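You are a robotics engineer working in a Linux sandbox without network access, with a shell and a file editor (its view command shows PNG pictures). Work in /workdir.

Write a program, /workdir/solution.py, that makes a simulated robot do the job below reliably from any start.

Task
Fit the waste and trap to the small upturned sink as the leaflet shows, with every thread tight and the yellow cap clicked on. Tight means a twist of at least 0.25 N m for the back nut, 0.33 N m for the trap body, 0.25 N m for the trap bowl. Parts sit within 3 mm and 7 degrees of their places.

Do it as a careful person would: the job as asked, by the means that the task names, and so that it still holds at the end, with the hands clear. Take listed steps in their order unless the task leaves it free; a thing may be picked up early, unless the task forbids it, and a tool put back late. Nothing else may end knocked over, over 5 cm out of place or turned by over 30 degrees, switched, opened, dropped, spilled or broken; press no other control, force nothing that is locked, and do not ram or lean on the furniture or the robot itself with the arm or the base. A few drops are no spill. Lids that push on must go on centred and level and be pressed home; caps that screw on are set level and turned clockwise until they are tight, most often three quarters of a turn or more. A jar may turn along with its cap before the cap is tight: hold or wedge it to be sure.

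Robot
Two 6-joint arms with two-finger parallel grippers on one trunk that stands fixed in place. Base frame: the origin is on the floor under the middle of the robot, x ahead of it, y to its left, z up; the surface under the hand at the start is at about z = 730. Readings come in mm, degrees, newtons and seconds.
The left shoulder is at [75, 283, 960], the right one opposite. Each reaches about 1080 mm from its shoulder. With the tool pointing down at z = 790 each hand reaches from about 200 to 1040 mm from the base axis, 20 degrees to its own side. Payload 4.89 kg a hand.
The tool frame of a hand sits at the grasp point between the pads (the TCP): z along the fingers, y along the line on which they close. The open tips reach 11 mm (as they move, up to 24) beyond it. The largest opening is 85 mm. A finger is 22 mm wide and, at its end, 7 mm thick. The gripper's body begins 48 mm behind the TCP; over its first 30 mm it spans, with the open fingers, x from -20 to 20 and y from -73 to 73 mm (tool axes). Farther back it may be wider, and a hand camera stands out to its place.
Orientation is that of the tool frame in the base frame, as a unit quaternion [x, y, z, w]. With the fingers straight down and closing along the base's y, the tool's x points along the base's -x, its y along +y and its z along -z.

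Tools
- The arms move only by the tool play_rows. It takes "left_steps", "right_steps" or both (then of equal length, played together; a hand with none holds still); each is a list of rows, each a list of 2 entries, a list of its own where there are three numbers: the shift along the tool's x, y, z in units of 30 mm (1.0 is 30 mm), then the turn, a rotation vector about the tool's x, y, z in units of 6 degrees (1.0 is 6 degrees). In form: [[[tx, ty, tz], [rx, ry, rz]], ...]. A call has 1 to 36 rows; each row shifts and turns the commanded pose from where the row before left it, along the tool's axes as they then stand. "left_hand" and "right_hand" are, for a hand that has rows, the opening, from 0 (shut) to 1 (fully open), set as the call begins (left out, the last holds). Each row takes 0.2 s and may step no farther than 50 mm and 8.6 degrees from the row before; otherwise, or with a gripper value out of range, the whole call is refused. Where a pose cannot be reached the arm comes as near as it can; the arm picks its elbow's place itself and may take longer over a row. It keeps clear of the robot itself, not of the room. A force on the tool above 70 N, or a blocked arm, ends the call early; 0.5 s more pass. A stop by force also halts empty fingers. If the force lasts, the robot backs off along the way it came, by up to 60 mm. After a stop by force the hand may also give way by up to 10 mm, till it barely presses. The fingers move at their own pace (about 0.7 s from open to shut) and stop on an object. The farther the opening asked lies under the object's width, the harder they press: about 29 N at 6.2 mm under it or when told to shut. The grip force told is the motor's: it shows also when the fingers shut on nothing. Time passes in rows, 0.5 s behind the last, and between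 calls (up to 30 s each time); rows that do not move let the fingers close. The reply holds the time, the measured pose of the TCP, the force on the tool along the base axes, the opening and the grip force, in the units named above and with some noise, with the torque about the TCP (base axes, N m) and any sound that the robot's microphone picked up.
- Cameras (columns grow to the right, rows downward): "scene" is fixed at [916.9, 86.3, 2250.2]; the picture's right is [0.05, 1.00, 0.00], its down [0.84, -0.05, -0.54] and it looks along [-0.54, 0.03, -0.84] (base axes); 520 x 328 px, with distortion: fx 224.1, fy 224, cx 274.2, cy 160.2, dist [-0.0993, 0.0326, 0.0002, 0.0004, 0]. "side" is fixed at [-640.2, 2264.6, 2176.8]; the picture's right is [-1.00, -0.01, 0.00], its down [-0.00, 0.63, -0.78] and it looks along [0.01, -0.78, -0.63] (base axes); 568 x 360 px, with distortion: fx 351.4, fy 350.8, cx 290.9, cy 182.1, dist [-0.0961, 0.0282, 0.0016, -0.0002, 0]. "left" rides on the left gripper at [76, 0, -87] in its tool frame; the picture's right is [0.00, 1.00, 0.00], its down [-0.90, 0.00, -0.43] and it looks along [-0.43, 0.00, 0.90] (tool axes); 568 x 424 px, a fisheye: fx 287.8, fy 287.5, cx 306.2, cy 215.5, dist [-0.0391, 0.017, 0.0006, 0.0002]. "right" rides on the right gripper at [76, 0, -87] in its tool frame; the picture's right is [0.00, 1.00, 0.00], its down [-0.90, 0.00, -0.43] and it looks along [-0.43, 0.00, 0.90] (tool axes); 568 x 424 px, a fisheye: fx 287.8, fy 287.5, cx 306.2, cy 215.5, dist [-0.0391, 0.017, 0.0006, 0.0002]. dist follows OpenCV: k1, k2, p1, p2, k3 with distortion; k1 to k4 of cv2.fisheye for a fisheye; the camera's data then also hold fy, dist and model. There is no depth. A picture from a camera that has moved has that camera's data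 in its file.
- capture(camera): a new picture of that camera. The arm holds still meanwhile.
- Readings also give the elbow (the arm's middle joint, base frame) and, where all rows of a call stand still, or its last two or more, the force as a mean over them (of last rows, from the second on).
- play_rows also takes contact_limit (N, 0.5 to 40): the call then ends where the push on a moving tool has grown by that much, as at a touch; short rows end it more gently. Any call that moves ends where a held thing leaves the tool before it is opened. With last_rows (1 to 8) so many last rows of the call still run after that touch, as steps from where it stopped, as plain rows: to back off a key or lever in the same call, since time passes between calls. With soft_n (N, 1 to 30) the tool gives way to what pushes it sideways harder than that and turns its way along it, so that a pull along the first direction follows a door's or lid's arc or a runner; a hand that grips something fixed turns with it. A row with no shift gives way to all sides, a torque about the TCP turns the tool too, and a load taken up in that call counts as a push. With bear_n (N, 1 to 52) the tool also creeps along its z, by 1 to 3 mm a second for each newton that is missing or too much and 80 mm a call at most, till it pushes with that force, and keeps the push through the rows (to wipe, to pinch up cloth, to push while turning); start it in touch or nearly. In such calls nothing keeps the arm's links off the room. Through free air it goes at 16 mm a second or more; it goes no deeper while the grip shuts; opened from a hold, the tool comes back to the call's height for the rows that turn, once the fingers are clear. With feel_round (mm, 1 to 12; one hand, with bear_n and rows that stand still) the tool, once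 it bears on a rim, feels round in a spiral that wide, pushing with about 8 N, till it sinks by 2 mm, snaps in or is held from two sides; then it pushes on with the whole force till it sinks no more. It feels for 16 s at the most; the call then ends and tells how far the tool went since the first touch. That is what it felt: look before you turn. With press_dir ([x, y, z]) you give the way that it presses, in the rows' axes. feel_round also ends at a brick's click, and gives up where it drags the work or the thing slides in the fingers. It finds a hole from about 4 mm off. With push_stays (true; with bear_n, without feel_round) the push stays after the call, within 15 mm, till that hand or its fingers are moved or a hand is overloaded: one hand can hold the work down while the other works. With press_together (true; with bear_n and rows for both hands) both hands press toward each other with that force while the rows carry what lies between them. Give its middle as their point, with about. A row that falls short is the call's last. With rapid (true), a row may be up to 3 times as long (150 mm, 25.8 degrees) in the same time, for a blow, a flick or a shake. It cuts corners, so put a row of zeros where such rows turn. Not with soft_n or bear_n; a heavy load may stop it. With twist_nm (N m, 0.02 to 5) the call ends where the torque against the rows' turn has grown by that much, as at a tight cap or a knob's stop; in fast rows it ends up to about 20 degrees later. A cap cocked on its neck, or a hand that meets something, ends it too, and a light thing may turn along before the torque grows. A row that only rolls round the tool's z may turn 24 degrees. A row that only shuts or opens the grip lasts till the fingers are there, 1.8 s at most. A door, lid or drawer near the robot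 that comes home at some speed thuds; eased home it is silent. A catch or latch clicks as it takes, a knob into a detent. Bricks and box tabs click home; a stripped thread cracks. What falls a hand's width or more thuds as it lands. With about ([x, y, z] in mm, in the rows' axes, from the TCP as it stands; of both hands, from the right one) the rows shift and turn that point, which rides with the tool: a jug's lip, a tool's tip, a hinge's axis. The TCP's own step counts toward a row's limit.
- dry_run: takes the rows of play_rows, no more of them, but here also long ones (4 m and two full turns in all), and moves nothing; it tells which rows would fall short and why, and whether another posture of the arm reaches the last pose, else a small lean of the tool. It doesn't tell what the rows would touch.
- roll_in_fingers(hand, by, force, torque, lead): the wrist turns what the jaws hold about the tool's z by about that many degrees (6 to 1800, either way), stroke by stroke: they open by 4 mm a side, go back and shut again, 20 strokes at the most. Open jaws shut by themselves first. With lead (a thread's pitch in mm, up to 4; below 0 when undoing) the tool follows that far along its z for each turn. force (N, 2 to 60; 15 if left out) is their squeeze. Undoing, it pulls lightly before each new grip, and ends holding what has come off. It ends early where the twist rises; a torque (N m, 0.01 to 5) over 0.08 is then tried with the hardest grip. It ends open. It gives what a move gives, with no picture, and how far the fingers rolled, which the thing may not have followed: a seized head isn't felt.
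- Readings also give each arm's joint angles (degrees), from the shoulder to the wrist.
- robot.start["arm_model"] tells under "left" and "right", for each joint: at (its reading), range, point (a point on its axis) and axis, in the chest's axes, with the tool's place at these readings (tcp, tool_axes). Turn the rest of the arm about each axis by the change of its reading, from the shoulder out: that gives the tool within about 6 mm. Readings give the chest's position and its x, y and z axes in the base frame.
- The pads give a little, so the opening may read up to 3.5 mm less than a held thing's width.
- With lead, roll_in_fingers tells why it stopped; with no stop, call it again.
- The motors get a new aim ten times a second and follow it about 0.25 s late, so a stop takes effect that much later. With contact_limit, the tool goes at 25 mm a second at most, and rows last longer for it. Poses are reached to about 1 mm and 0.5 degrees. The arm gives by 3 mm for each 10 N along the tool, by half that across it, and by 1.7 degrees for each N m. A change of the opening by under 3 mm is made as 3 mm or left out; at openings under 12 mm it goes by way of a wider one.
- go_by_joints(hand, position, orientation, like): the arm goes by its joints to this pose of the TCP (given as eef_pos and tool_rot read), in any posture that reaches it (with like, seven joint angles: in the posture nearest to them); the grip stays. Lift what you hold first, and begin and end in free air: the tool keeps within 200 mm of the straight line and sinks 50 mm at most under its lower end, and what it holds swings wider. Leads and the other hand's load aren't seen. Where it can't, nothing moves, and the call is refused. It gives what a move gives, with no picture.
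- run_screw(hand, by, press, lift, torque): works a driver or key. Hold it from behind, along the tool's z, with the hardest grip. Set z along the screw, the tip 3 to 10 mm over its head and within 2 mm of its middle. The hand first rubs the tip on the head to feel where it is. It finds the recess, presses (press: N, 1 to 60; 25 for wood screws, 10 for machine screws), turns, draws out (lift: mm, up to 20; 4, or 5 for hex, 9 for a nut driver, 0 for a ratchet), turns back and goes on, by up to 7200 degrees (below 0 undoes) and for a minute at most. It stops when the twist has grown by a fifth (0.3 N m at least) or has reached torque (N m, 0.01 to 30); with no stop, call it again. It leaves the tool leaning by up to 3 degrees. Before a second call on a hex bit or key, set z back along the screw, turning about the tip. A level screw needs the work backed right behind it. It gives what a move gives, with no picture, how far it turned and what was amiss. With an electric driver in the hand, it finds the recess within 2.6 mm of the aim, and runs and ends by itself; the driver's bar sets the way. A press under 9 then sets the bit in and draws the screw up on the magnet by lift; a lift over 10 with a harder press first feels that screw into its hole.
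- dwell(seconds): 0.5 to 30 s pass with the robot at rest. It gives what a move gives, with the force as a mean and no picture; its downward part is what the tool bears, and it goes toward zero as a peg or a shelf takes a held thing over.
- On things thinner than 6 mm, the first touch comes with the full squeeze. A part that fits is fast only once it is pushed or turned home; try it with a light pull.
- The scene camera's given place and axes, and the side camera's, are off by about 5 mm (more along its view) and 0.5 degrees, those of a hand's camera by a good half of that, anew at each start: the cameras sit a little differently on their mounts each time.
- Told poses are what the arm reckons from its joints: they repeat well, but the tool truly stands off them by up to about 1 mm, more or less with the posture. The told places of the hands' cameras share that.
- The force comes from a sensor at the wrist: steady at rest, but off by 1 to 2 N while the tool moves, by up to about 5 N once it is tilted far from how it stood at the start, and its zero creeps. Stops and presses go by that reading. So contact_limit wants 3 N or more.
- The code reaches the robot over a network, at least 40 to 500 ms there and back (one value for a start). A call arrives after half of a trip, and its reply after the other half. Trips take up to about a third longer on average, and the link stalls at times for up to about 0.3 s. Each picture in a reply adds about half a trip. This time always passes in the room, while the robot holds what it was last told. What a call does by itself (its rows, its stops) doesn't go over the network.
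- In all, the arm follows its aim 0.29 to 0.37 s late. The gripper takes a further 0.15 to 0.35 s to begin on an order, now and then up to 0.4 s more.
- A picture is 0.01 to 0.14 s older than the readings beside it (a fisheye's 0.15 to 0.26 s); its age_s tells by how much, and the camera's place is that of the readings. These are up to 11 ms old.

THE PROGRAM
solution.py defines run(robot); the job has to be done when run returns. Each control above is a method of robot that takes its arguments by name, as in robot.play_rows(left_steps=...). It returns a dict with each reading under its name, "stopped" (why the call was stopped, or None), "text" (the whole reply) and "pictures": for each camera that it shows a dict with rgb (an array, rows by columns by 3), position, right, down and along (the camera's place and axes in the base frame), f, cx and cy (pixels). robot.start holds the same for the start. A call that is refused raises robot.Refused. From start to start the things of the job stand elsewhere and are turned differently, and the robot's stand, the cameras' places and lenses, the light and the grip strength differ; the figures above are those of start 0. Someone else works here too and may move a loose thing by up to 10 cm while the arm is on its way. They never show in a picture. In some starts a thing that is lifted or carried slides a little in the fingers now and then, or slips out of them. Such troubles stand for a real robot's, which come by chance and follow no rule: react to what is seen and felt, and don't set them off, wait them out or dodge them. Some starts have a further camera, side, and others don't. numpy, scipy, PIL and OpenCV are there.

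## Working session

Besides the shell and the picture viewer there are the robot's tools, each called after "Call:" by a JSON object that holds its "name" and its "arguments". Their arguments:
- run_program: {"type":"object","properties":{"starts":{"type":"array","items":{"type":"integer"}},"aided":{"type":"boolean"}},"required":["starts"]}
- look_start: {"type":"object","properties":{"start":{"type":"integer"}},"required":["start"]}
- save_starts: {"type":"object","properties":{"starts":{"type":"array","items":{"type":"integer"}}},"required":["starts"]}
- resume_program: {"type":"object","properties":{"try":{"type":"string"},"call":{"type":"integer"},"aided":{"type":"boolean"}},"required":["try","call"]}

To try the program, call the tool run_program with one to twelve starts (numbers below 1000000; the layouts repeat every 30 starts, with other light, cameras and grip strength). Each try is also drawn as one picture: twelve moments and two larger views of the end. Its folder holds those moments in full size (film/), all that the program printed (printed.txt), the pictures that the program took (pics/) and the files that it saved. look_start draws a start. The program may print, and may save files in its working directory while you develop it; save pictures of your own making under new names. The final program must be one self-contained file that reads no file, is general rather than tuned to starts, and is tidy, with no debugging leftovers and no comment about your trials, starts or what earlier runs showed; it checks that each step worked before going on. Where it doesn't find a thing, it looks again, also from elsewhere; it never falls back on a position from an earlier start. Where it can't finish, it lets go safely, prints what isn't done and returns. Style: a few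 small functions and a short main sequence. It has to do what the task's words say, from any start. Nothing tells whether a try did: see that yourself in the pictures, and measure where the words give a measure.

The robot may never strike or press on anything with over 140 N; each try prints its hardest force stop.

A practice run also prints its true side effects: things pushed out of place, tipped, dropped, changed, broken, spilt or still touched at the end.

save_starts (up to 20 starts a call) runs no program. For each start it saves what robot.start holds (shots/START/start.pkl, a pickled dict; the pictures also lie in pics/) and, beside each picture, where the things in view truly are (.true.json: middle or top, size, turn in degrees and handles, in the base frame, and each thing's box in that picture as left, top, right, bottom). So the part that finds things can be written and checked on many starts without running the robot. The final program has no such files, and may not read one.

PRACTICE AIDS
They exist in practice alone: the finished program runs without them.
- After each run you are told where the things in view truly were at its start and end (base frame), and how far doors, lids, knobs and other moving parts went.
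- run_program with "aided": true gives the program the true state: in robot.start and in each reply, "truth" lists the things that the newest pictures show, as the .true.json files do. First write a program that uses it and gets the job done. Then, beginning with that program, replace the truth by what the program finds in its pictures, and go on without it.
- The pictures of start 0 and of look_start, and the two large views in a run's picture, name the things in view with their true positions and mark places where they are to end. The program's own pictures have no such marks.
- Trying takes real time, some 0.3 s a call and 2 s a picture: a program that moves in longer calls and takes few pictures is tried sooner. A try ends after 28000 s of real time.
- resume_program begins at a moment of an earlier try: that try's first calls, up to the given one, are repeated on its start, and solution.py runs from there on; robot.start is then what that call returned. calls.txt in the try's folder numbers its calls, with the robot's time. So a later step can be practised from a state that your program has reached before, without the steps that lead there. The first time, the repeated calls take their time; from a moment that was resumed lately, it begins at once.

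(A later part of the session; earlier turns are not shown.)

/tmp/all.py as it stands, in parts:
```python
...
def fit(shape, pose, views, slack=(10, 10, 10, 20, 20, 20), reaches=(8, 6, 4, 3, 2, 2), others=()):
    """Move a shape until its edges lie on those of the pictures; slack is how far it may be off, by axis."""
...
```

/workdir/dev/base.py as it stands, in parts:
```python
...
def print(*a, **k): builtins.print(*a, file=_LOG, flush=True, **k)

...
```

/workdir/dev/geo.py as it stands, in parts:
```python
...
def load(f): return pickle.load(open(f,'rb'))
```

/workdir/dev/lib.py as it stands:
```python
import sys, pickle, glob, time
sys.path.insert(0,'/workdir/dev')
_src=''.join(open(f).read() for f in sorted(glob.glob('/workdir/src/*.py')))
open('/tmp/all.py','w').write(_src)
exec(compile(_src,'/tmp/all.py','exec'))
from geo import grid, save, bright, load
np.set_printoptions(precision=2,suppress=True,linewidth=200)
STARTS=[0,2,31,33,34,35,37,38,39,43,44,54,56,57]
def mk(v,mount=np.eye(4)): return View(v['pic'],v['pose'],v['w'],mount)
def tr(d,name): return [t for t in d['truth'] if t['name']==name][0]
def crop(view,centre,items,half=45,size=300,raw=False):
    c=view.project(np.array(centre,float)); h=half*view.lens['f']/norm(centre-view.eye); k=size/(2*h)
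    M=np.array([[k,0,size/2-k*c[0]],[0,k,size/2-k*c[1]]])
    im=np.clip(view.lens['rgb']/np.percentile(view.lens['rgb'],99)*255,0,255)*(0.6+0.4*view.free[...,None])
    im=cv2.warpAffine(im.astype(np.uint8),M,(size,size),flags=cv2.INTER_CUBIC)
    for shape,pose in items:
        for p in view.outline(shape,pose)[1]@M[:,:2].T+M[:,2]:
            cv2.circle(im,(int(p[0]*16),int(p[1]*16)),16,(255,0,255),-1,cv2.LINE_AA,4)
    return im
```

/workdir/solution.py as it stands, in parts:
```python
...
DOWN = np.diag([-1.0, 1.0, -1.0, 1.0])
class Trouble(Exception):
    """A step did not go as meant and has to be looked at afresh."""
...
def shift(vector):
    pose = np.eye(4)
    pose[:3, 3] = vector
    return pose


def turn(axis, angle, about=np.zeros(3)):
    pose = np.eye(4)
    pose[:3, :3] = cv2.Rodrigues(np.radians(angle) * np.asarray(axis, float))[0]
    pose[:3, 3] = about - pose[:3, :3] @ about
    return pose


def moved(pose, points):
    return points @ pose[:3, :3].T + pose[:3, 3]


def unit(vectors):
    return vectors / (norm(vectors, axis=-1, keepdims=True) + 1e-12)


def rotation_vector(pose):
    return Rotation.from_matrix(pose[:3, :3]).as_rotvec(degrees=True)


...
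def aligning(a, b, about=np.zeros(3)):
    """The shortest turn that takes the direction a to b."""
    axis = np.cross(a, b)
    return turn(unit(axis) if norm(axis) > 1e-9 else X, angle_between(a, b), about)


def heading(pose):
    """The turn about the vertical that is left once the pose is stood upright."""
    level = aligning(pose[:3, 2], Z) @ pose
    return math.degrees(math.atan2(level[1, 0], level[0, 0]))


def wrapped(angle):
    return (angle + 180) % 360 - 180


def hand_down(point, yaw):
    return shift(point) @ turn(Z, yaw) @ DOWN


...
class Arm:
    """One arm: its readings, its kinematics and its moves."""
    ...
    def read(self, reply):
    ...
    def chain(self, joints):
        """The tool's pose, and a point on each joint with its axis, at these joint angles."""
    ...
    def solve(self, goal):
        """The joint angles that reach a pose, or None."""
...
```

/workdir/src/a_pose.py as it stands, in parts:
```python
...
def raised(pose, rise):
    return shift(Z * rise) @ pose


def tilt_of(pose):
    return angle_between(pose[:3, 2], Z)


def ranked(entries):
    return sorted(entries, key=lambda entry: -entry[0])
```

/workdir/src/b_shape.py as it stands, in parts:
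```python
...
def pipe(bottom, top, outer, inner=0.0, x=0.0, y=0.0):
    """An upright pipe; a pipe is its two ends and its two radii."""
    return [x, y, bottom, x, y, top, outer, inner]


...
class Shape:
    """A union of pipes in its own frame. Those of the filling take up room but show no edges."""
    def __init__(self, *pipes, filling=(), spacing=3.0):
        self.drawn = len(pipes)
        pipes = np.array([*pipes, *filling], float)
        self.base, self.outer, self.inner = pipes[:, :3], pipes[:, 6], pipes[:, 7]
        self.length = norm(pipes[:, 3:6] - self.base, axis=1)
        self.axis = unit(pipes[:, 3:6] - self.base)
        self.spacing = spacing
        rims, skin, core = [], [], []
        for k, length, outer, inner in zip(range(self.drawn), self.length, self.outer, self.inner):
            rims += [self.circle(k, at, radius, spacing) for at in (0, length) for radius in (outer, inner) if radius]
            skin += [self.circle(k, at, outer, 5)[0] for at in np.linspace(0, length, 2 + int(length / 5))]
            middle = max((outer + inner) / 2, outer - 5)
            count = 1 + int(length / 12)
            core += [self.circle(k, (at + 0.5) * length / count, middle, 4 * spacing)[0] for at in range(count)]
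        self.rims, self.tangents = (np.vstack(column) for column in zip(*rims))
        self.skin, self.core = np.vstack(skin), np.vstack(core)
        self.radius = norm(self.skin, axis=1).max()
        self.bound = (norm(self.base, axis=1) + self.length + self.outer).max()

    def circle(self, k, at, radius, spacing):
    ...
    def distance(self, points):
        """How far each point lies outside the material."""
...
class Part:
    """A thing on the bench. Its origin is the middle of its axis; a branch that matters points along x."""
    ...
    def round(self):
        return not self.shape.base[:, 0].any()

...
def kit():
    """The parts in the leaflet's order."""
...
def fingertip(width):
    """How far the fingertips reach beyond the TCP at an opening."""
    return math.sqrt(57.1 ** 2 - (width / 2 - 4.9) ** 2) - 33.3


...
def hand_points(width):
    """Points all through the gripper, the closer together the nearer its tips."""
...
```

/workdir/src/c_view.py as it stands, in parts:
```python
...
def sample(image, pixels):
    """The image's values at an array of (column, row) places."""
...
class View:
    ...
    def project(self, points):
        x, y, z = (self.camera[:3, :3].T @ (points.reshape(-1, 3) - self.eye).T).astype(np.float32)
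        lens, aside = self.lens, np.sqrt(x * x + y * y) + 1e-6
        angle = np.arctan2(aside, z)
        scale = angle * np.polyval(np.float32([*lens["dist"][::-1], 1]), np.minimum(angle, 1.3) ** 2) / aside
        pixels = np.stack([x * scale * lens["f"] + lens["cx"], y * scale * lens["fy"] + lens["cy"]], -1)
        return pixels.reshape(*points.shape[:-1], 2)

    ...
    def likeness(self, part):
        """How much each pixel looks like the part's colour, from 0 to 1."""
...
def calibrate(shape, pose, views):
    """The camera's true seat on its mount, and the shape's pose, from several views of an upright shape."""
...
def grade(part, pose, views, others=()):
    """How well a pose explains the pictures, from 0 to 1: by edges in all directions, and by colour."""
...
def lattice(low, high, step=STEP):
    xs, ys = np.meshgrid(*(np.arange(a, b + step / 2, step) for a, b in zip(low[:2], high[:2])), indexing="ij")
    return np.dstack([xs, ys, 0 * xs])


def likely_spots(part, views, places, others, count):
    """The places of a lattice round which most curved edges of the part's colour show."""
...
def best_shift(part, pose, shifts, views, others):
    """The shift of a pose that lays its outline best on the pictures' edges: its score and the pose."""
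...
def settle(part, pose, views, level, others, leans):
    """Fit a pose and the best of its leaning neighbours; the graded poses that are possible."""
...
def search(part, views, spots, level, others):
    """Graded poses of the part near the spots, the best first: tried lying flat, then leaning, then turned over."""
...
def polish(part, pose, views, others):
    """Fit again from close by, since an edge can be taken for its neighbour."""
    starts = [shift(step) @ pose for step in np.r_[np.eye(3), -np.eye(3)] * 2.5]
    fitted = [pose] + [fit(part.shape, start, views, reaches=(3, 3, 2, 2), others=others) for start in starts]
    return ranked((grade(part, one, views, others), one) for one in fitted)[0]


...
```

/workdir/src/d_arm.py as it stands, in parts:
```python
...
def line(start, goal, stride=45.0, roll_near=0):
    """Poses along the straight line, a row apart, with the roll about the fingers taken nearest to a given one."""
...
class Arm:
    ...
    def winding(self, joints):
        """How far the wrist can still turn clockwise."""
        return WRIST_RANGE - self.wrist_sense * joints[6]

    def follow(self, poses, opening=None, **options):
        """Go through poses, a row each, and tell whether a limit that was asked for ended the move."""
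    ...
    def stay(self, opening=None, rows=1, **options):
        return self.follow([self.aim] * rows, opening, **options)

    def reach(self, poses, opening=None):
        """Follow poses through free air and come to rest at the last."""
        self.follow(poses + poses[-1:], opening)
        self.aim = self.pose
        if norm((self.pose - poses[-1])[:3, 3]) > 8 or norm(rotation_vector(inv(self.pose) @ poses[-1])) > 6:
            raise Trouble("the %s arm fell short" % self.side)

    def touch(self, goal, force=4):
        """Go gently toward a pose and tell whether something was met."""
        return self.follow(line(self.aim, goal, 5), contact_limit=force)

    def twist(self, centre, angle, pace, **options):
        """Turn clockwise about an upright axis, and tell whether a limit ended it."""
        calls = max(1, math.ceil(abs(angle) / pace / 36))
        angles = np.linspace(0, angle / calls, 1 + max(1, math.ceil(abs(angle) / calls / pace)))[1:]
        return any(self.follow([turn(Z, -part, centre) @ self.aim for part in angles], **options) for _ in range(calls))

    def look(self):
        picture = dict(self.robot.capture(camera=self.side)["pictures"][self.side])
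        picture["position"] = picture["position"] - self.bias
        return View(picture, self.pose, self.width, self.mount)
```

```bash
cd /workdir; cat > src/e_bench.py <<'E'


# ---------------------------------------------------------------- the bench

TABLE, BOARD, STAND, BASIN = -152, -142, -133, -65  # heights from the top of the sink's tail
AHEAD = np.array([500, 0, 730.0 - TABLE])
SPOUT = -90  # the way in which the overflow spout and the trap's outlet point
SINK = Shape(pipe(BASIN - 0.5, 0, 19.4, 15.5), spacing=2, filling=[
    pipe(BOARD, -140, 125), pipe(BOARD, -110, 112), pipe(-110, -80, 105), pipe(-80, -70, 98), pipe(-70, BASIN - 0.5, 88, 15.5)])
STANDS = Shape(pipe(BOARD, -128, 19, x=100, y=-270), *(
    pipe(BOARD, top, radius, x=x, y=y) for x, y, boss in ((-100, 185, 19), (-100, 270, 19), (100, -185, 22.5))
    for top, radius in ((STAND, 26), (STAND + 4, boss))))


class Bench:
    """The arms and what stands before them, as far as it is known. Places are reckoned from the top of the sink's tail."""

    def __init__(self, robot):
        self.arms = [Arm(robot, "left"), Arm(robot, "right")]
        self.arm = self.arms[0]
        self.parts = kit()
        self.sink = Part("sink", SINK, (-0.7, 0.27, -1.0), pose=shift(AHEAD))
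        self.stands = Part("stands", STANDS, pose=shift(AHEAD))

    @property
    def origin(self):
        return self.stands.pose[:3, 3]

    def level(self, points):
        """The height of the table, the board or the basin under points."""
        offsets = abs(points - self.origin)
        on_basin = norm((points - self.sink.pose[:3, 3])[..., :2], axis=-1) < 88
        return self.origin[2] + np.select([on_basin, (offsets[..., 0] < 150) & (offsets[..., 1] < 320)], [BASIN, BOARD], TABLE)

    def others(self, part, point=None, within=np.inf):
        """The sink and the other parts whose poses are known."""
        known = [other for other in self.parts if other is not part and other.pose is not None]
        return [self.sink] + [other for other in known if point is None or norm(other.pose[:3, 3] - point) < within]

    def room_gap(self, points):
        """How near points come to the wall and to the leaflet's sloping stand."""
        x, y, z = (points - self.origin).T
        leaflet = np.max([0.89 * (183 - x) + 0.454 * (z - TABLE), abs(y) - 310, z - 113], axis=0)
        return min(leaflet.min(), y.min() + 625)

    def gap(self, points, skip=None):
        """How near points come to anything. Heights are known best, so a gap over the table counts threefold."""
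        x, y, z = (points - self.origin).T
        board = np.max([abs(x) - 150, abs(y) - 320, 3 * (z - BOARD)], axis=0)
        gap = min(3 * (z.min() - TABLE), board.min(), self.room_gap(points))
        for thing in self.others(skip) + [self.stands]:
            inside = moved(inv(thing.pose), points)
            inside = inside[np.all((inside > thing.shape.box[0] - gap) & (inside < thing.shape.box[1] + gap), axis=1)]
            gap = thing.shape.distance(inside).min(initial=gap)
        return gap

    def arm_gap(self, tool):
        """How near the working arm's links come to the room with the tool at a pose; none is left out of reach."""
        joints = self.arm.solve(tool)
        if joints is None:
            return -np.inf
        points = self.arm.chain(joints)[1][3:]
        return self.room_gap(np.vstack([points, (points[1:] + points[:-1]) / 2])) - 65

    def seat(self, part):
        """The pose that a part has when it is fitted. The cap's is on the spigot of the trap body."""
        seat = self.sink.pose @ shift(Z * part.seat) @ turn(Z, SPOUT)
        if part is self.parts[-1]:
            body = next(other for other in self.parts if other.name == "trap body")
            return seat @ turn(Z, heading(body.pose) - SPOUT) @ shift(-57 * X)
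        return seat

    def misfit(self, part):
        """How far a part is off its seat: sideways, upward, in tilt and in its turn."""
        offset = (part.pose - self.seat(part))[:3, 3]
        return norm(offset[:2]), offset[2], tilt_of(part.pose), 0 if part.round else wrapped(heading(part.pose) - SPOUT)

    def carries(self, part):
        """Whether the part sits on the work, home or not."""
        aside, above, tilt, _ = self.misfit(part)
        return aside < 8 and -6 < above < part.entry + 50 and tilt < 30


# ---------------------------------------------------------------- moving about

def go(bench, goal, opening=None):
    """Take the working hand to a pose, over whatever is in its way."""
    arm = bench.arm
    joints = arm.solve(goal)
    if joints is None:
        raise Trouble("a pose is out of the %s arm's reach" % arm.side)
    points = np.vstack([hand_points(round(width)) for width in (arm.width, opening or arm.width)])
    if arm.load:
        points = np.vstack([points, moved(inv(arm.pose) @ arm.load.pose, arm.load.shape.skin)])
    held = arm.load and inv(arm.pose) @ arm.load.pose
    for height in max(arm.aim[2, 3], goal[2, 3]) + np.arange(0, 400, 20):
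        first, last = (raised(pose, height - pose[2, 3]) for pose in (arm.aim, goal))
        across = line(first, last, roll_near=arm.winding(arm.joints) - arm.winding(joints))
        if all(bench.gap(moved(pose, points), arm.load) > 12 for pose in [first] + across):
            break
    arm.reach(line(arm.aim, first) + across + line(last, goal), opening)
    if arm.load:
        arm.load.pose = arm.pose @ held


def park(bench, arm):
    goal = hand_down(bench.origin + (-100, 330 * arm.outward, 240), 0)
    bench.arm = arm
    if norm((arm.pose - goal)[:3, 3]) > 20:
        go(bench, goal)


def employ(bench, point):
    """Give the work to the arm on the side of a point, and send the other one out of its way."""
    aside = (point - bench.sink.pose[:3, 3])[:2]
    arm, other = bench.arms if aside[1] > 0 else bench.arms[::-1]
    if norm(aside) > 90 and arm is not bench.arm:
        park(bench, other)
        bench.arm = arm


def views_round(bench, point, offset=(-60, 0, 95), yaws=(-110, 0, 110)):
    """Pictures of a point from several sides; it lies at the offset from the TCP, or lower where room is short."""
    views = []
    for yaw in sorted(yaws, reverse=heading(bench.arm.pose @ DOWN) > 0):
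        goals = (hand_down(point + Z * rise, yaw) @ shift(np.negative(offset)) for rise in range(0, 200, 15))
        goal = next((goal for goal in goals if bench.gap(moved(goal, hand_points(85))) > 15 and bench.arm_gap(goal) > 5), None)
        if goal is not None:
            go(bench, goal, 85)
            views.append(bench.arm.look())
    return views
E
cat > src/f_find.py <<'E'


# ---------------------------------------------------------------- looking for things

SURE, DOUBTFUL = 0.55, 0.36  # grades that need no second look, and that are just believed at close range
STATIONS = ((0, 275), (0, -275), (130, 0), (-130, 0), (0, 450), (0, -400))


def spot_sink(bench, point):
    """The rough pose of the sink: a brass tail amid a white basin, seen from high over a point."""
    go(bench, hand_down(point + (-30, 0, 320), 0), 85)
    view = bench.arm.look()
    places = (lattice(point - 280, point + 280, 4) + Z * point[2]).reshape(-1, 1, 3)
    ring = np.array([turn(Z, yaw)[:3, 0] for yaw in range(0, 360, 30)])
    tail = sample(view.likeness(bench.sink), view.project(places + np.r_[18 * ring - 3 * Z, 18 * ring - 40 * Z]))
    basin = sample(view.likeness(bench.stands), view.project(places + np.r_[60 * ring, 80 * ring] + BASIN * Z))
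    return shift(places[np.argmax(tail.mean(1) * basin.mean(1) ** 2), 0])


def measure_sink(bench, rough):
    """The pose of the sink as the working arm sees it, or None. This also shows how the arm's camera sits."""
    top = rough[:3, 3]
    views = views_round(bench, top, (25, 0, 75), (-120, -40, 40, 120)) + views_round(bench, top, (-70, 0, 60), (-90, 90))
    views += views_round(bench, top, (40, 0, 170), (-150, 30))
    shifts = np.array(list(product(range(-24, 25, 3), range(-24, 25, 3), range(-6, 7, 3))), float)
    mount, pose = calibrate(SINK, best_shift(bench.sink, rough, shifts, views, ())[1], views)
    if len(views) < 5 or grade(bench.sink, pose, views) < DOUBTFUL:
        return None
    bench.arm.mount = mount
    return pose


def take_stock(bench):
    """Find the sink, let both arms agree on its place, and note where the parts lie."""
    left, right = bench.arms
    park(bench, right)
    bench.arm = left
    for step in ((0, 0, 0), (60, 120, 0), (60, -120, 0)):
        bench.sink.pose = bench.stands.pose = spot_sink(bench, AHEAD + step)
        pose = measure_sink(bench, bench.sink.pose)
        if pose is not None:
            break
    else:
        raise Trouble("the sink was not found")
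    bench.sink.pose = bench.stands.pose = pose
    plainest_last = lambda part: (not norm(part.colour[1:]) > 0.2, -part.shape.outer[0], -part.shape.radius)
    survey(bench, STATIONS[0], sorted(bench.parts[:5], key=plainest_last))
    employ(bench, bench.origin - 200 * Y)
    seen = measure_sink(bench, pose)
    if seen is None:
        raise Trouble("the right arm did not see the sink")
    right.bias = (seen - pose)[:3, 3]
    right.aim = right.pose = shift(-right.bias) @ right.pose
    survey(bench, STATIONS[1], sorted(bench.parts[5:], key=plainest_last))


def survey(bench, station, parts):
    """Look over a stretch of the table for parts; what is not plain is looked at more closely."""
    centre = bench.origin + (*station, BOARD)
    employ(bench, centre)
    views = views_round(bench, centre, (-10, 0, 260), (-90, 0, 90))
    places = lattice(bench.origin + (-185, station[1] - 280, 0), bench.origin + (210, station[1] + 280, 0))
    places[..., 2] = bench.level(places)
    for part in parts if views else ():
        others = bench.others(part)
        found = search(part, views, likely_spots(part, views, places, others, 8), bench.level, others)
        for _ in range(3):
            if not found or found[0][0] < 0.15:
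                break
            score, part.pose = found[0]
            if score > SURE or examine(bench, part):
                break
            found = [entry for entry in found if norm((entry[1] - found[0][1])[:3, 3]) > 30]


def examine(bench, part):
    """Look closely where a part is thought to be. Its pose is then exact, or None."""
    centre = part.pose[:3, 3]
    employ(bench, centre)
    views, others = views_round(bench, centre), bench.others(part, centre, 200)
    found = ranked(settle(part, part.pose, views, bench.level, others, (9,))) if views else []
    if views and not (bench.carries(part) and found and found[0][0] > DOUBTFUL):
        found = ranked(found + search(part, views, [np.r_[centre[:2], bench.level(centre)]], bench.level, others))
    score, pose = polish(part, found[0][1], views, others) if found else (0, None)
    part.pose = at_rest(bench, part, pose, views, others) if score > DOUBTFUL else None
    for other in bench.others(part, centre, 150)[1:] if views else ():
        if not bench.carries(other):
            beside = bench.others(other, centre, 200)
            score, pose = ranked(settle(other, other.pose, views, bench.level, beside, ()) + [(0, None)])[0]
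            other.pose = pose if score > DOUBTFUL else other.pose
    return part.pose is not None


def at_rest(bench, part, pose, views, others):
    """The pose right side up where that is all one, and quite flat where the part nearly stands flat on something."""
    if part.reversible and tilt_of(pose) > 90:
        pose = pose @ turn(X, 180)
    centre = pose[:3, 3]
    flat = aligning(pose[:3, 2], Z * np.sign(pose[2, 2]), centre) @ pose
    on_stand = STANDS.distance(np.array([centre - bench.origin]))[0] < 1
    gap = moved(flat, part.shape.skin)[:, 2].min() - (bench.origin[2] + STAND if on_stand else bench.level(centre))
    if abs(pose[2, 2]) < math.cos(math.radians(7)) or abs(gap) > 3:
        return pose
    return fit(part.shape, raised(flat, -gap), views, (3, 3, 0.001, 0.001, 0.001, 5), (3, 2, 2), others)


def locate(bench, part):
    """Find a part: where it was last, or else anywhere on the table."""
    if part.pose is not None and examine(bench, part):
        return
    for station in STATIONS if bench.arm.outward > 0 else np.multiply(STATIONS, (1, -1)):
        survey(bench, station, [part])
        if part.pose is not None and examine(bench, part):
            return
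    raise Trouble("the %s was not found" % part.name)
E
cat > src/g_hold.py <<'E'


# ---------------------------------------------------------------- choosing a grip

@dataclass
class Grip:
    tool: np.ndarray  # the TCP in the frame of the part
    width: float
    opening: float
    spin: float = 0  # the side of the part from which a slanted hand comes
    end: int = 0  # 180 where it comes from the part's lower end


def straight_grips(part):
    """Grips along the axis from above, with their costs."""
    width = part.across(part.tips)
    for spin, short, spare in product(range(0, 360, 15), (0, 1.5, 3), (15, 8)):
        askew = 0 if part.round else abs(math.sin(math.radians(spin)))
        if askew < 0.6:
            tool = hand_down(Z * (part.tips + short + fingertip(width)), spin)
            yield 4 * askew + short / 2, Grip(tool, width, width + spare)


def slanted_grips(part):
    """Grips on an end of the part with the hand at a slant to its axis, so that it can be tipped over; with costs."""
    heights = part.shape.skin[:, 2]
    ends = (0, 180) if part.reversible or tilt_of(part.pose) > 115 else (0,)
    for end, depth, pitch, spin, roll, spare in product(ends, (22, 13, 7), (45, 35, 55), range(0, 360, 15), (0, 180), (13, 8)):
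        top = -heights.min() if end else heights.max()
        width, sine, cosine = part.across(-top if end else top), math.sin(math.radians(pitch)), math.cos(math.radians(pitch))
        tips = [-np.clip(width / 2 - 1.5 - 11 * cosine, 0, 11 * sine), 0, top - min(depth, np.ptp(heights) - 1.5) + 11 * sine]
        tool = turn(X, end) @ turn(Z, spin) @ shift(tips) @ turn(Y, pitch) @ hand_down(Z * fingertip(width), roll)
        yield (22 - depth) / 5 + abs(pitch - 45) / 10, Grip(tool, width, width + spare, spin, end)


def way_out(tool):
    """The steepest way in which the open fingers slide off what they hold."""
    return unit(Z - tool[2, 1] * tool[:3, 1])


def room_for(bench, part, pose, grip):
    """The least gap round the hand, on its way in, at a part that has this pose."""
    tool = pose @ grip.tool
    gap = bench.gap(moved(tool, hand_points(round(grip.width))), part)
    for back in (0, 15, 35) if gap > 0 else ():
        hand = moved(tool, hand_points(round(grip.opening))) + way_out(tool) * back
        gap = min(gap, bench.gap(hand, part), part.shape.distance(moved(inv(pose), hand)).min() + 1)
    return min(gap, bench.arm_gap(tool)) if gap > 0 else gap


def roomiest(options, room, plenty, count=1):
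    """The best of (cost, option) pairs by the room that they leave, up to plenty, less their cost."""
    rated = []
    for cost, option in sorted(options, key=lambda pair: pair[0]):
        if sum(score >= plenty - cost for score, _ in rated) >= count:
            break
        gap = room(option)
        if gap > 0.5:
            rated.append((min(gap, plenty) - cost, option))
    return [option for _, option in ranked(rated)[:count]]


def best_grips(bench, part, grips, count):
    """The grips that can be taken where the part lies, with an upright hand preferred."""
    def room(grip):
        shut = part.shape.distance(moved(grip.tool, hand_points(math.ceil(grip.width)))).min()
        return room_for(bench, part, part.pose, grip) if shut > -1.5 else shut

    options = []
    for cost, grip in grips:
        tool = part.pose @ grip.tool
        if tool[2, 2] < -0.45 and abs(tool[2, 1]) < 0.6:
            options.append((cost + 5 * abs(tool[2, 1]) + 3 * tool[2, 2] + 0.3 * tool[0, 0], grip))
    return roomiest(options, room, 7, count)


def winding_cost(arm, tool):
    """Less for a pose from which the wrist can turn farther clockwise."""
    joints = arm.solve(tool)
    return 0 if joints is None else -arm.winding(joints) / 30


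def seat_goals(bench, part, grip):
    """The poses in which the part may be set on the work, with their costs."""
    entry = raised(bench.seat(part), part.entry)
    for yaw in range(0, 360, 15) if part.round else [12 if part.torque else 0]:
        goal = entry @ turn(Z, yaw)
        tool = goal @ grip.tool
        yield winding_cost(bench.arm, tool) if part.torque else 0.3 * tool[0, 0], goal


def table_goals(bench, part, grip):
    """Poses at free and level spots: upright, or on its side where the part is held by its lower end; with costs."""
    corners = [bench.origin + (x, y * bench.arm.outward, 0) for x, y in ((-130, 140), (130, 380))]
    spots = lattice(np.min(corners, 0), np.max(corners, 0), 20).reshape(-1, 3)
    spots[:, 2] = bench.level(spots)
    rim = (part.shape.outer[0] + 8) * np.r_[np.eye(3)[:2], -np.eye(3)[:2]]
    free = ranked((min(bench.gap(spot[None] + 25 * Z, part), 70) - norm(spot - part.pose[:3, 3]) / 15, spot)
                  for spot in spots if np.all(bench.level(spot + rim) == spot[2]))
    rest = turn(Y, 90 if grip.end and not part.reversible else 0) @ turn(Z, -grip.spin) @ turn(X, -grip.end)
    rest = raised(rest, -moved(rest, part.shape.skin)[:, 2].min())
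    for (score, spot), yaw in product(free[:12:2], range(0, 360, 30)):
        goal = shift(spot) @ turn(Z, yaw) @ rest
        if rest[2, 3] < 37 and bench.gap(moved(raised(goal, 6), part.shape.skin), part) > 12:
            yield -score / 5 + 2 * abs(rotation_vector(goal @ inv(part.pose))[2]) / 180, goal


def plan(bench, part, grips, goals):
    """A grip and a goal that both leave room for the hand, or None."""
    for grip in best_grips(bench, part, grips, 6):
        for goal in roomiest(goals(bench, part, grip), lambda goal: room_for(bench, part, raised(goal, 4), grip), 7):
            return grip, goal
    return None
E
cat > src/h_work.py <<'E'


# ---------------------------------------------------------------- handling

def take_hold(bench, part, grip, check=True):
    """Close the fingers on a part, after a last look that it is still there."""
    arm, tool = bench.arm, part.pose @ grip.tool
    above = shift(way_out(tool) * 40) @ tool
    go(bench, above, grip.opening)
    if check and grade(part, part.pose, [arm.look()], bench.others(part, tool[:3, 3], 200)) < 0.12:
        raise Trouble("the %s is no longer there" % part.name)
    arm.reach(line(arm.aim, above))
    if arm.touch(tool, 6):
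        raise Trouble("the fingers met something at the %s" % part.name)
    if part.soft and part.shape.outer[0] > 25:
        gather(bench, part, grip)
    else:
        arm.stay(part.shut)
    if not part.shut + 1 < arm.width < grip.width + 3:
        raise Trouble("the fingers missed the %s" % part.name)


def gather(bench, part, grip):
    """Squeeze a limp ring flat, which alone makes it hold: first up off its stand, then with the tips at one height."""
    arm = bench.arm
    tips = arm.aim @ shift(Z * fingertip(grip.width))
    at = lambda width: tips @ shift(-Z * fingertip(width))
    arm.follow([at(grip.width - 6)], grip.width - 6)
    for _ in range(5):
        if bench.gap(moved(at(part.shut), hand_points(part.shut)), part) < 0.7:
            tips = raised(tips, 1.7)
            arm.follow([at(grip.width - 6)])
    for width in np.linspace(grip.width - 6, part.shut, 5)[1:]:
        arm.follow([at(width)], width)
    part.pose = tips @ shift(-2 * Z) @ DOWN
    grip.tool = inv(part.pose) @ arm.aim


def let_go(bench, opening):
    arm = bench.arm
    arm.load = None
    arm.stay(opening)
    arm.reach(line(arm.aim, shift(way_out(arm.aim) * 40) @ arm.aim, 20))


def pick_up(bench, part, grip):
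    arm = bench.arm
    take_hold(bench, part, grip)
    arm.load, part.fast = part, False
    arm.reach(line(arm.aim, shift(way_out(arm.aim) * 25) @ arm.aim, 10))
    part.pose = arm.pose @ inv(grip.tool)


def in_hand(bench, part):
    """The TCP in the frame of the held part, as a picture shows it: the part may have slid."""
    arm = bench.arm
    if not part.soft:
        views = [arm.look()]
        others = bench.others(part, part.pose[:3, 3], 0)
        part.pose = fit(part.shape, part.pose, views, (1.5, 0.1, 1.5, 0.2, 3, 2), (6, 4, 3, 2, 2), others, arm.pose)
    return inv(part.pose) @ arm.pose


def lower(bench, part, goal, rise):
    """Bring the held part down on a pose from so high over it, and tell how far short it stopped."""
    arm = bench.arm
    go(bench, raised(goal, rise) @ inv(part.pose) @ arm.pose)
    tool = goal @ in_hand(bench, part)
    held = inv(tool) @ goal
    arm.reach(line(arm.aim, raised(tool, rise)))
    arm.touch(raised(tool, -2.5))
    part.pose = arm.pose @ held
    return (arm.pose - tool)[2, 3]


def set_down(bench, part, grip, goal):
    lower(bench, part, goal, 15)
    let_go(bench, grip.opening)


def insert(bench, part, grip, goal):
    """Set the held part on the work; start its thread, or click it on."""
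    arm, centre = bench.arm, goal[:3, 3]
    work = np.vstack([moved(other.pose, other.shape.skin) for other in bench.others(part, centre, 130)])
    mouth = work[norm((work - centre)[:, :2], axis=1) < part.shape.outer[0] + 4, 2].max()
    rise = max(mouth - moved(goal, part.shape.skin)[:, 2].min(), 0) + 14
    short = lower(bench, part, goal, rise)
    held = inv(arm.pose) @ part.pose
    if short > 3.5 and not part.soft:
        arm.stay(rows=2, bear_n=8, feel_round=4)
    if part.torque:
        arm.stay(rows=2, bear_n=8)
        arm.twist(centre, min(arm.winding(arm.joints), 200), 8, bear_n=8, twist_nm=0.2)
    if not part.torque and not part.press:
        arm.heard = ""
        arm.stay(rows=4, bear_n=20)
        part.fast = "snap" in arm.heard
    if part.torque or not part.press or short > 3.5:
        arm.stay(rows=2, bear_n=1)
    part.pose = bench.seat(part) if part.soft else arm.pose @ held
    let_go(bench, grip.opening)


def bring(bench, part):
    """Take a part to its seat, or first stand it up at a free spot."""
    for grips, goals, put in ((straight_grips, seat_goals, insert), (slanted_grips, table_goals, set_down)):
        chosen = plan(bench, part, grips(part), goals)
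        if chosen:
            pick_up(bench, part, chosen[0])
            return put(bench, part, *chosen)
    raise Trouble("there is no room to take the %s" % part.name)


def screw(bench, part):
    """Run a started thread down, stroke by stroke, and tighten it."""
    arm, centre = bench.arm, bench.seat(part)[:3, 3]
    for _ in range(10):
        part.pose = shift(np.r_[centre[:2], part.pose[2, 3]]) @ turn(Z, heading(part.pose))
        grips = [(cost + winding_cost(arm, part.pose @ grip.tool), grip) for cost, grip in straight_grips(part) if cost < 0.1]
        grip = next(iter(best_grips(bench, part, grips, 1)), None)
        if grip is None:
            raise Trouble("there is no room to turn the %s" % part.name)
        take_hold(bench, part, grip, check=False)
        held = inv(arm.pose) @ part.pose
        if arm.twist(centre, arm.winding(arm.joints) - 45, 4, bear_n=8, twist_nm=0.12):
            while not part.fast and arm.winding(arm.joints) > 3:
                arm.twist(centre, 3, 3, bear_n=16)
                part.fast = arm.torque > part.torque
        arm.stay(rows=2, bear_n=1)
        part.pose = arm.pose @ held
        let_go(bench, grip.opening)
        if part.fast:
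            return


def press(bench, part):
    """Push a part home with the fingertips, from two sides crosswise."""
    arm, seat = bench.arm, bench.seat(part)
    top = part.shape.skin[:, 2].max() + fingertip(part.press)
    grips = [(abs(wrapped(spin + SPOUT)) / 100, Grip(hand_down(Z * top, spin), part.press, part.press)) for spin in range(0, 360, 60)]
    arm.heard = ""
    for grip in roomiest(grips, lambda grip: bench.gap(moved(raised(seat, 4) @ grip.tool, hand_points(part.press)), part), 1, 3):
        tool = seat @ grip.tool
        go(bench, raised(tool, (part.pose - seat)[2, 3] + 15), part.press)
        arm.touch(raised(tool, -2))
        arm.stay(rows=3, bear_n=5 if part.press else 20)
        arm.reach(line(arm.aim, raised(arm.aim, 15), 8))
    part.pose, part.fast = seat, bool(part.press) or "snap" in arm.heard


def is_home(bench, part):
    aside, above, tilt, askew = bench.misfit(part)
    return aside < 2.5 and abs(above) < 2.5 and tilt < 6 and abs(askew) < 5 and (part.fast or bool(part.press))


def recover(bench):
    """Open the working hand and lift it clear."""
    arm = bench.arm
    if arm.load:
        arm.load.pose = np.array(arm.load.pose)
        arm.load.pose[:3, 3] = np.r_[arm.pose[:2, 3], bench.level(arm.pose[:3, 3]) + 10]
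    let_go(bench, arm.width + 12)


def install(bench, part):
    """Work on a part until the pictures show it home."""
    trouble = "the %s would not go home" % part.name
    for _ in range(9):
        try:
            locate(bench, part)
            if is_home(bench, part):
                return
            if not bench.carries(part) or abs(bench.misfit(part)[3]) > 5 and not part.torque:
                bring(bench, part)
            elif part.torque:
                screw(bench, part)
            else:
                press(bench, part)
        except Trouble as error:
            trouble = str(error)
            recover(bench)
    raise Trouble(trouble)


def run(robot):
    bench = Bench(robot)
    waiting = list(bench.parts)
    try:
        take_stock(bench)
        while waiting:
            install(bench, waiting[0])
            waiting.pop(0)
    except Trouble as error:
        print("Not fitted: %s (%s)." % (", ".join(part.name for part in waiting), error))
    park(bench, bench.arm)
E
python3 - <<'E'
s=open('/workdir/src/b_shape.py').read()
s=s.replace('''        self.bound = (norm(self.base, axis=1) + self.length + self.outer).max()
''','''        ends, reach = pipes[:, :6].reshape(-1, 2, 3), (self.outer[:, None] * (1 - abs(self.axis)))[:, None]
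        self.box = (ends - reach).min((0, 1)), (ends + reach).max((0, 1))
''')
open('/workdir/src/b_shape.py','w').write(s)
E
cat > dev/wrap.py <<'E'


# ======== development logging (not part of the final program)
import time as _time, pickle as _pickle, traceback as _tb
_LOG = open('log.txt', 'w'); _T0 = _time.time(); _S = dict(truth={}, t=0, n=0, views=[], calls=0)
_NAME = {'lower washer': 'rubber washer', 'upper washer': 'rubber washer', 'yellow cap': 'blanking cap', 'sink': 'small upturned sink'}
_OFF = {'overflow collar': 15.5, 'trap body': -2.7}
def _log(*a): print('[%d %.0f]' % (_S['calls'], _time.time() - _T0), *a, file=_LOG, flush=True)
def _f(v, d=1): return '(' + ','.join('%.*f' % (d, x) for x in np.ravel(v)) + ')'
def _note(reply):
    if isinstance(reply, dict):
        got = {}
        for t in reply.get('truth') or []: got.setdefault(t['name'], []).append(t)
        _S['truth'].update(got)
def _cmp(part, pose=None):
    pose = part.pose if pose is None else pose
    if pose is None: return 'NONE'
    name = _NAME.get(part.name, part.name); c = moved(pose, X * _OFF.get(name, 0))
    s = '%s t%.0f' % (_f(pose[:3, 3] - _S['bench'].origin), tilt_of(pose)) + ('' if part.round else ' y%.0f' % heading(pose))
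    T = _S['truth'].get(name)
    if T:
        t = min(T, key=lambda t: norm(c - t['centre'])); e = c - t['centre']
        s += ' err%s tt%d' % (_f(e), t['tilt']) + ('' if part.round else ' ty%.0f' % t['yaw'])
    return s
class _Robot:
    def __init__(s, r): s.r = r; s.start = r.start; s.Refused = r.Refused; _note(r.start)
    def play_rows(s, **k):
        rep = s.r.play_rows(**k); _S['calls'] += 1; _note(rep); _S['last'] = rep
        side = 'left' if 'left_steps' in k else 'right'
        opt = {a: b for a, b in k.items() if not a.endswith('_steps') and not a.endswith('_hand')}
        heard = [l for l in rep['text'].splitlines() if 'heard' in l]
        if _VERB and opt or heard or 'feel_round' in k or (rep['stopped'] and 'asked' not in rep['stopped']):
            _log('      ', opt, len(k[side + '_steps']), _f(np.array(rep[side + '_eef_pos']) - _S['bench'].origin - _S['bench'].arm.bias), 'F', _f(rep[side + '_ft_force']), 'Tz', rep[side + '_ft_torque'][2], 'w', rep[side + '_grip_width'], 'q7', rep[side + '_joint angles'][6], (rep['stopped'] or '')[:200 if 'feel_round' in k else 40], heard or '')
        return rep
    def capture(s, **k):
        rep = s.r.capture(**k); _S['calls'] += 1; _note(rep); return rep
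def _hook(name, before=None, after=None):
    f = globals()[name]
    def g(*a, **k):
        if before: before(*a, **k)
        try: r = f(*a, **k)
        except Trouble as e:
            if not getattr(e, 'seen', 0): e.seen = 1; _log('!! TROUBLE in', name, e)
            raise
        if after: after(r, *a, **k)
        return r
    globals()[name] = g
_look = Arm.look
def _look2(arm):
    v = _look(arm); _S['n'] += 1; v.n = _S['n']
    b = _S['bench']
    _S['views'].append(dict(n=v.n, call=_S['calls'], lens={k: x for k, x in v.lens.items() if k != 'rgb'}, jpg=cv2.imencode('.png', v.lens['rgb'])[1], pose=arm.pose, w=arm.width, mount=arm.mount, side=arm.side,
        sink=b.sink.pose, parts={p.name: p.pose for p in b.parts}, truth=dict(_S['truth'])))
    return v
Arm.look = _look2
_init = Bench.__init__
def _init2(b, r): _S['bench'] = b; _init(b, r)
Bench.__init__ = _init2
_hook('polish', after=lambda r, *a: _S.update(score=r[0]))
_hook('search', after=lambda r, part, views, spots, *a: len(spots) > 1 and _log('  survey', part.name, 'v%d' % views[0].n, '%.2f %s' % (r[0][0], _cmp(part, r[0][1])) if r else 'none'))
_hook('examine', before=lambda *a: _S.update(score=0), after=lambda r, b, p: _log('examine', p.name, 'v%d' % _S['n'], '%.2f' % _S['score'], _cmp(p), 'mis' + _f(b.misfit(p)) if r and b.carries(p) else ''))
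_hook('calibrate', after=lambda r, sh, pose, views: _log('cal', len(views), 'start', _f((pose - r[1])[:3, 3]), _f(r[1][:3, 3]), 'mount', _f(r[0][:3, 3]), 'grade %.2f' % grade(_S['bench'].sink, r[1], views), [t['centre'] for t in _S['truth'].get('small upturned sink', [])]))
def _plan(r, b, p, grips, goals):
    if r is None: _log('  plan', goals.__name__, 'none'); return
    g, goal = r; t = p.pose @ g.tool; u = goal @ g.tool
    _log('  plan', goals.__name__, 'open %.0f room %.1f tilt %.0f yaw %.0f -> %s tilt %.0f yaw %.0f room %.1f' % (g.opening, room_for(b, p, p.pose, g), 180 - tilt_of(t), heading(t @ DOWN), _f(goal[:3, 3] - b.origin, 0), 180 - tilt_of(u), heading(u @ DOWN), room_for(b, p, raised(goal, 4), g)))
_hook('plan', after=_plan)
_hook('pick_up', after=lambda r, b, p, g: _log('  picked w', b.arm.width, _cmp(p)))
_hook('in_hand', before=lambda b, p: _S.update(was=p.pose), after=lambda r, b, p: _log('  in hand v%d w' % _S['n'], b.arm.width, 'slid', _f(b.arm.pose[:3, :3].T @ (p.pose - _S['was'])[:3, 3]), _f(b.arm.pose[:3, :3].T @ rotation_vector(p.pose @ inv(_S['was']))), _cmp(p)))
_hook('lower', after=lambda r, b, p, *a: _log('  lowered short %.1f' % r, _cmp(p)))
_hook('screw', after=lambda r, b, p: _log('  screwed', p.fast, 'Tz %.2f' % _S.get('peak', 0), _cmp(p)), before=lambda *a: _S.update(peak=0))
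_hook('press', after=lambda r, b, p: _log('  pressed', p.fast, _cmp(p)))
_read = Arm.read
def _read2(arm, reply): _read(arm, reply); _S['peak'] = max(_S.get('peak', 0), arm.torque)
Arm.read = _read2
for _n in ('take_hold', 'bring', 'locate', 'go', 'let_go', 'insert', 'take_stock'): _hook(_n)
_hook('install', after=lambda r, b, p: _log('== DONE', p.name))
_run = run
def run(robot):
    try: _run(_Robot(robot))
    except Exception: _log(_tb.format_exc())
    _log('END robot time', _S.get('last', {}).get('time_s'))
    _pickle.dump(_S['views'], open('views.pkl', 'wb'))
E
cat > mk.sh <<'E'
#!/bin/bash
# mk.sh [verbosity]: build the development version
cd /workdir; cat src/*.py dev/wrap.py > solution.py; echo "_VERB = ${1:-0}" >> solution.py; python3 -c "import ast;ast.parse(open('solution.py').read())"; python3 -m pyflakes solution.py 2>/dev/null | head
E
chmod +x mk.sh; ./mk.sh 1; cd /tmp && python3 -c "
import sys; sys.path.insert(0,'/workdir')
import solution as s
print([len(s.hand_points(w)) for w in (10,50,85)], [(p.name,round(p.across(p.tips),1)) for p in s.kit()])"
```

```text
[1264, 1156, 1012] [('lower washer', np.float64(57.6)), ('overflow collar', np.float64(53.7)), ('upper washer', np.float64(57.6)), ('back nut', np.float64(55.6)), ('tail seal', np.float64(39.2)), ('trap body', np.float64(55.2)), ('dip tube', np.float64(27.2)), ('trap seal', np.float64(57.8)), ('trap bowl', np.float64(55.2)), ('yellow cap', np.float64(21.4))]
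```

```bash
cd /workdir; export OMP_NUM_THREADS=1; cat > dev/t_spot.py <<'E'
from lib import *
sink=Part("sink", SINK, (-0.7, 0.27, -1.0)); white=Part('w',STANDS)
cal=load('/workdir/data/cal.pkl')
for n in STARTS:
    d=load(f'/workdir/data/{n}.pkl'); view=mk(d['views'][0]); point=AHEAD
    places = (lattice(point - 280, point + 280, 4) + Z * point[2]).reshape(-1, 1, 3)
    ring = np.array([turn(Z, yaw)[:3, 0] for yaw in range(0, 360, 30)])
    tail = sample(view.likeness(sink), view.project(places + np.r_[18 * ring - 3 * Z, 18 * ring - 40 * Z]))
    basin = sample(view.likeness(white), view.project(places + np.r_[60 * ring, 80 * ring] + BASIN * Z))
    sc=tail.mean(1) * basin.mean(1) ** 2; k=np.argmax(sc); S=cal[n,'left'][1][:3,3]
    far=sc[norm(places[:,0]-S,axis=1)>50].max()
    V=[mk(v) for v in d['views'] if v['tag']=='tail' and v['side']=='left']
    shifts = np.array(list(product(range(-24, 25, 3), range(-24, 25, 3), range(-6, 7, 3))), float)
    p=best_shift(sink, shift(places[k,0]), shifts, V, ())[1]
    m,q=calibrate(SINK,p,V)
    col=np.median(np.vstack([sample(v.colours,v.project(moved(q,SINK.core))) for v in V]),0)
    print(n,places[k,0]-S,round(sc[k],2),round(far,2),p[:3,3]-S,q[:3,3]-S,round(grade(sink,q,V),2),col)
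E
python3 dev/t_spot.py
```

```text
0 [-1.59  4.51  0.33] 0.46 0.06 [ 1.41 -1.49  0.33] [ 0.02  0.01 -0.09] 0.54 [-1.18  0.28 -1.25]
2 [-5.97  1.01 -0.2 ] 0.45 0.06 [ 0.03  1.01 -6.2 ] [-0.01  0.02  0.01] 0.57 [-1.15  0.28 -1.28]
31 [-4.1   0.73 -0.05] 0.49 0.09 [-1.1   0.73 -3.05] [ 0.02 -0.   -0.03] 0.64 [-1.08  0.26 -1.15]
33 [-2.26  0.82  0.56] 0.44 0.06 [0.74 0.82 0.56] [ 0.01 -0.    0.02] 0.57 [-1.16  0.27 -1.27]
34 [0.1  5.19 0.46] 0.32 0.07 [ 0.1  -0.81 -2.54] [ 0.01 -0.01  0.01] 0.43 [-1.39  0.33 -1.34]
35 [-0.04 -1.11 -0.18] 0.42 0.03 [-0.04 -1.11  2.82] [-0.01  0.01 -0.05] 0.53 [-1.19  0.28 -1.29]
37 [ 5.54  4.49 -0.13] 0.31 0.05 [-3.46  1.49 -3.13] [-0.02  0.02 -0.09] 0.54 [-1.25  0.27 -1.27]
38 [-0.06 -3.52 -0.02] 0.49 0.06 [-0.06 -0.52  2.98] [ 0.   -0.01  0.03] 0.54 [-1.21  0.27 -1.24]
39 [-1.84 -3.71 -0.05] 0.38 0.06 [ 1.16 -0.71 -0.05] [-0.    0.01 -0.03] 0.61 [-1.13  0.26 -1.19]
43 [ 3.81 -0.94 -0.34] 0.27 0.1 [ 0.81 -0.94  2.66] [-0.    0.   -0.03] 0.61 [-1.17  0.27 -1.2 ]
44 [-5.66  0.16  0.19] 0.53 0.07 [ 0.34  0.16 -2.81] [ 0.02  0.01 -0.08] 0.61 [-1.    0.28 -1.17]
54 [-4.21  2.73 -0.1 ] 0.47 0.11 [ 1.79 -0.27 -6.1 ] [ 0.03 -0.   -0.06] 0.58 [-1.13  0.28 -1.29]
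56 [-5.71 -2.57  0.14] 0.42 0.05 [ 0.29  0.43 -2.86] [ 0.02  0.02 -0.12] 0.49 [-1.23  0.29 -1.3 ]
57 [-3.93 -3.05 -0.11] 0.39 0.06 [-0.93 -0.05 -6.11] [-0.    0.   -0.04] 0.56 [-1.26  0.28 -1.25]
```

```bash
cd /workdir; sed -i 's/SINK, (-0.7, 0.27, -1.0)/SINK, (-1.15, 0.28, -1.25)/' src/e_bench.py; ./mk.sh 1
```

```text
(no output)
```

Call:
{"name": "run_program", "arguments": {"starts": [11,0], "aided": true}}

```text
start 11: the program ran to its end; ended at 718 s after 316 calls; force stops 0; side effects: none; picture: runs/032_start11/film.png
truly, at the start (base frame, mm): rubber washer middle [320.0, 70.0, 751.0], turned -90.0 degrees; overflow collar middle [431.0, 70.0, 751.0], turned 0.0 degrees; rubber washer middle [320.0, 155.0, 751.0], turned -90.0 degrees; tail seal middle [567.0, 50.0, 745.0], turned 115.0 degrees; dip tube middle [552.0, -394.0, 775.0], turned 59.0 degrees; trap seal middle [520.0, -300.0, 751.0], turned -90.0 degrees; back nut middle [447.0, 163.0, 747.0], turned 38.0 degrees; trap body middle [320.0, -340.0, 773.0], turned -90.0 degrees; trap bowl middle [428.0, -466.0, 754.0], turned 8.0 degrees; blanking cap middle [393.0, -368.0, 749.0], turned -65.0 degrees; small upturned sink middle [420.0, -115.0, 811.0], turned -90.0 degrees; wooden parts board middle [420.0, -115.0, 742.0], turned -90.0 degrees; waste leaflet middle [714.0, -139.0, 863.0], turned -87.0 degrees
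truly, at the end (base frame, mm): rubber washer middle [421.0, -116.0, 820.0], turned -78.0 degrees; overflow collar middle [416.0, -131.0, 834.0], turned -103.0 degrees; rubber washer middle [420.0, -115.0, 847.0], turned -41.0 degrees; tail seal middle [420.0, -115.0, 880.0], turned 120.0 degrees; dip tube middle [552.0, -394.0, 775.0], turned 59.0 degrees; trap seal middle [520.0, -300.0, 751.0], turned -90.0 degrees; back nut middle [420.0, -115.0, 857.0], turned -116.0 degrees; trap body middle [320.0, -340.0, 773.0], turned -90.0 degrees; trap bowl middle [428.0, -466.0, 754.0], turned 8.0 degrees; blanking cap middle [393.0, -368.0, 749.0], turned -65.0 degrees
Not fitted: trap body, dip tube, trap seal, trap bowl, yellow cap (the right arm fell short).

start 0: the program ran to its end; ended at 1075 s after 418 calls; force stops 0; side effects: none; picture: runs/032_start0/film.png
truly, at the start (base frame, mm): rubber washer middle [470.0, 120.0, 751.0], turned -90.0 degrees; overflow collar middle [598.0, 134.0, 751.0], turned 71.0 degrees; rubber washer middle [470.0, 205.0, 751.0], turned -90.0 degrees; tail seal middle [692.0, 121.0, 745.0], turned -24.0 degrees; dip tube middle [421.0, -277.0, 775.0], turned -121.0 degrees; trap seal middle [670.0, -250.0, 751.0], turned -90.0 degrees; back nut middle [655.0, 278.0, 742.0], turned 21.0 degrees; trap body middle [450.0, -366.0, 766.0], turned -36.0 degrees; trap bowl middle [589.0, -268.0, 764.0], turned 178.0 degrees; blanking cap middle [627.0, -357.0, 749.0], turned 175.0 degrees; small upturned sink middle [570.0, -65.0, 811.0], turned -90.0 degrees; wooden parts board middle [570.0, -65.0, 742.0], turned -90.0 degrees; palm brush middle [780.0, 675.0, 774.0], turned 90.0 degrees
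truly, at the end (base frame, mm): rubber washer middle [570.0, -65.0, 820.0], turned -84.0 degrees; overflow collar middle [567.0, -81.0, 834.0], turned -100.0 degrees; rubber washer middle [570.0, -65.0, 847.0], turned 155.0 degrees; tail seal middle [570.0, -65.0, 880.0], turned -32.0 degrees; dip tube middle [421.0, -277.0, 775.0], turned -121.0 degrees; trap seal middle [670.0, -250.0, 751.0], turned -90.0 degrees; back nut middle [570.0, -65.0, 857.0], turned 51.0 degrees; trap body middle [571.0, -61.0, 903.0], turned -101.0 degrees; trap bowl middle [589.0, -268.0, 764.0], turned 178.0 degrees; blanking cap middle [627.0, -357.0, 749.0], turned 175.0 degrees
Not fitted: trap body, dip tube, trap seal, trap bowl, yellow cap (the trap body would not go home).
```

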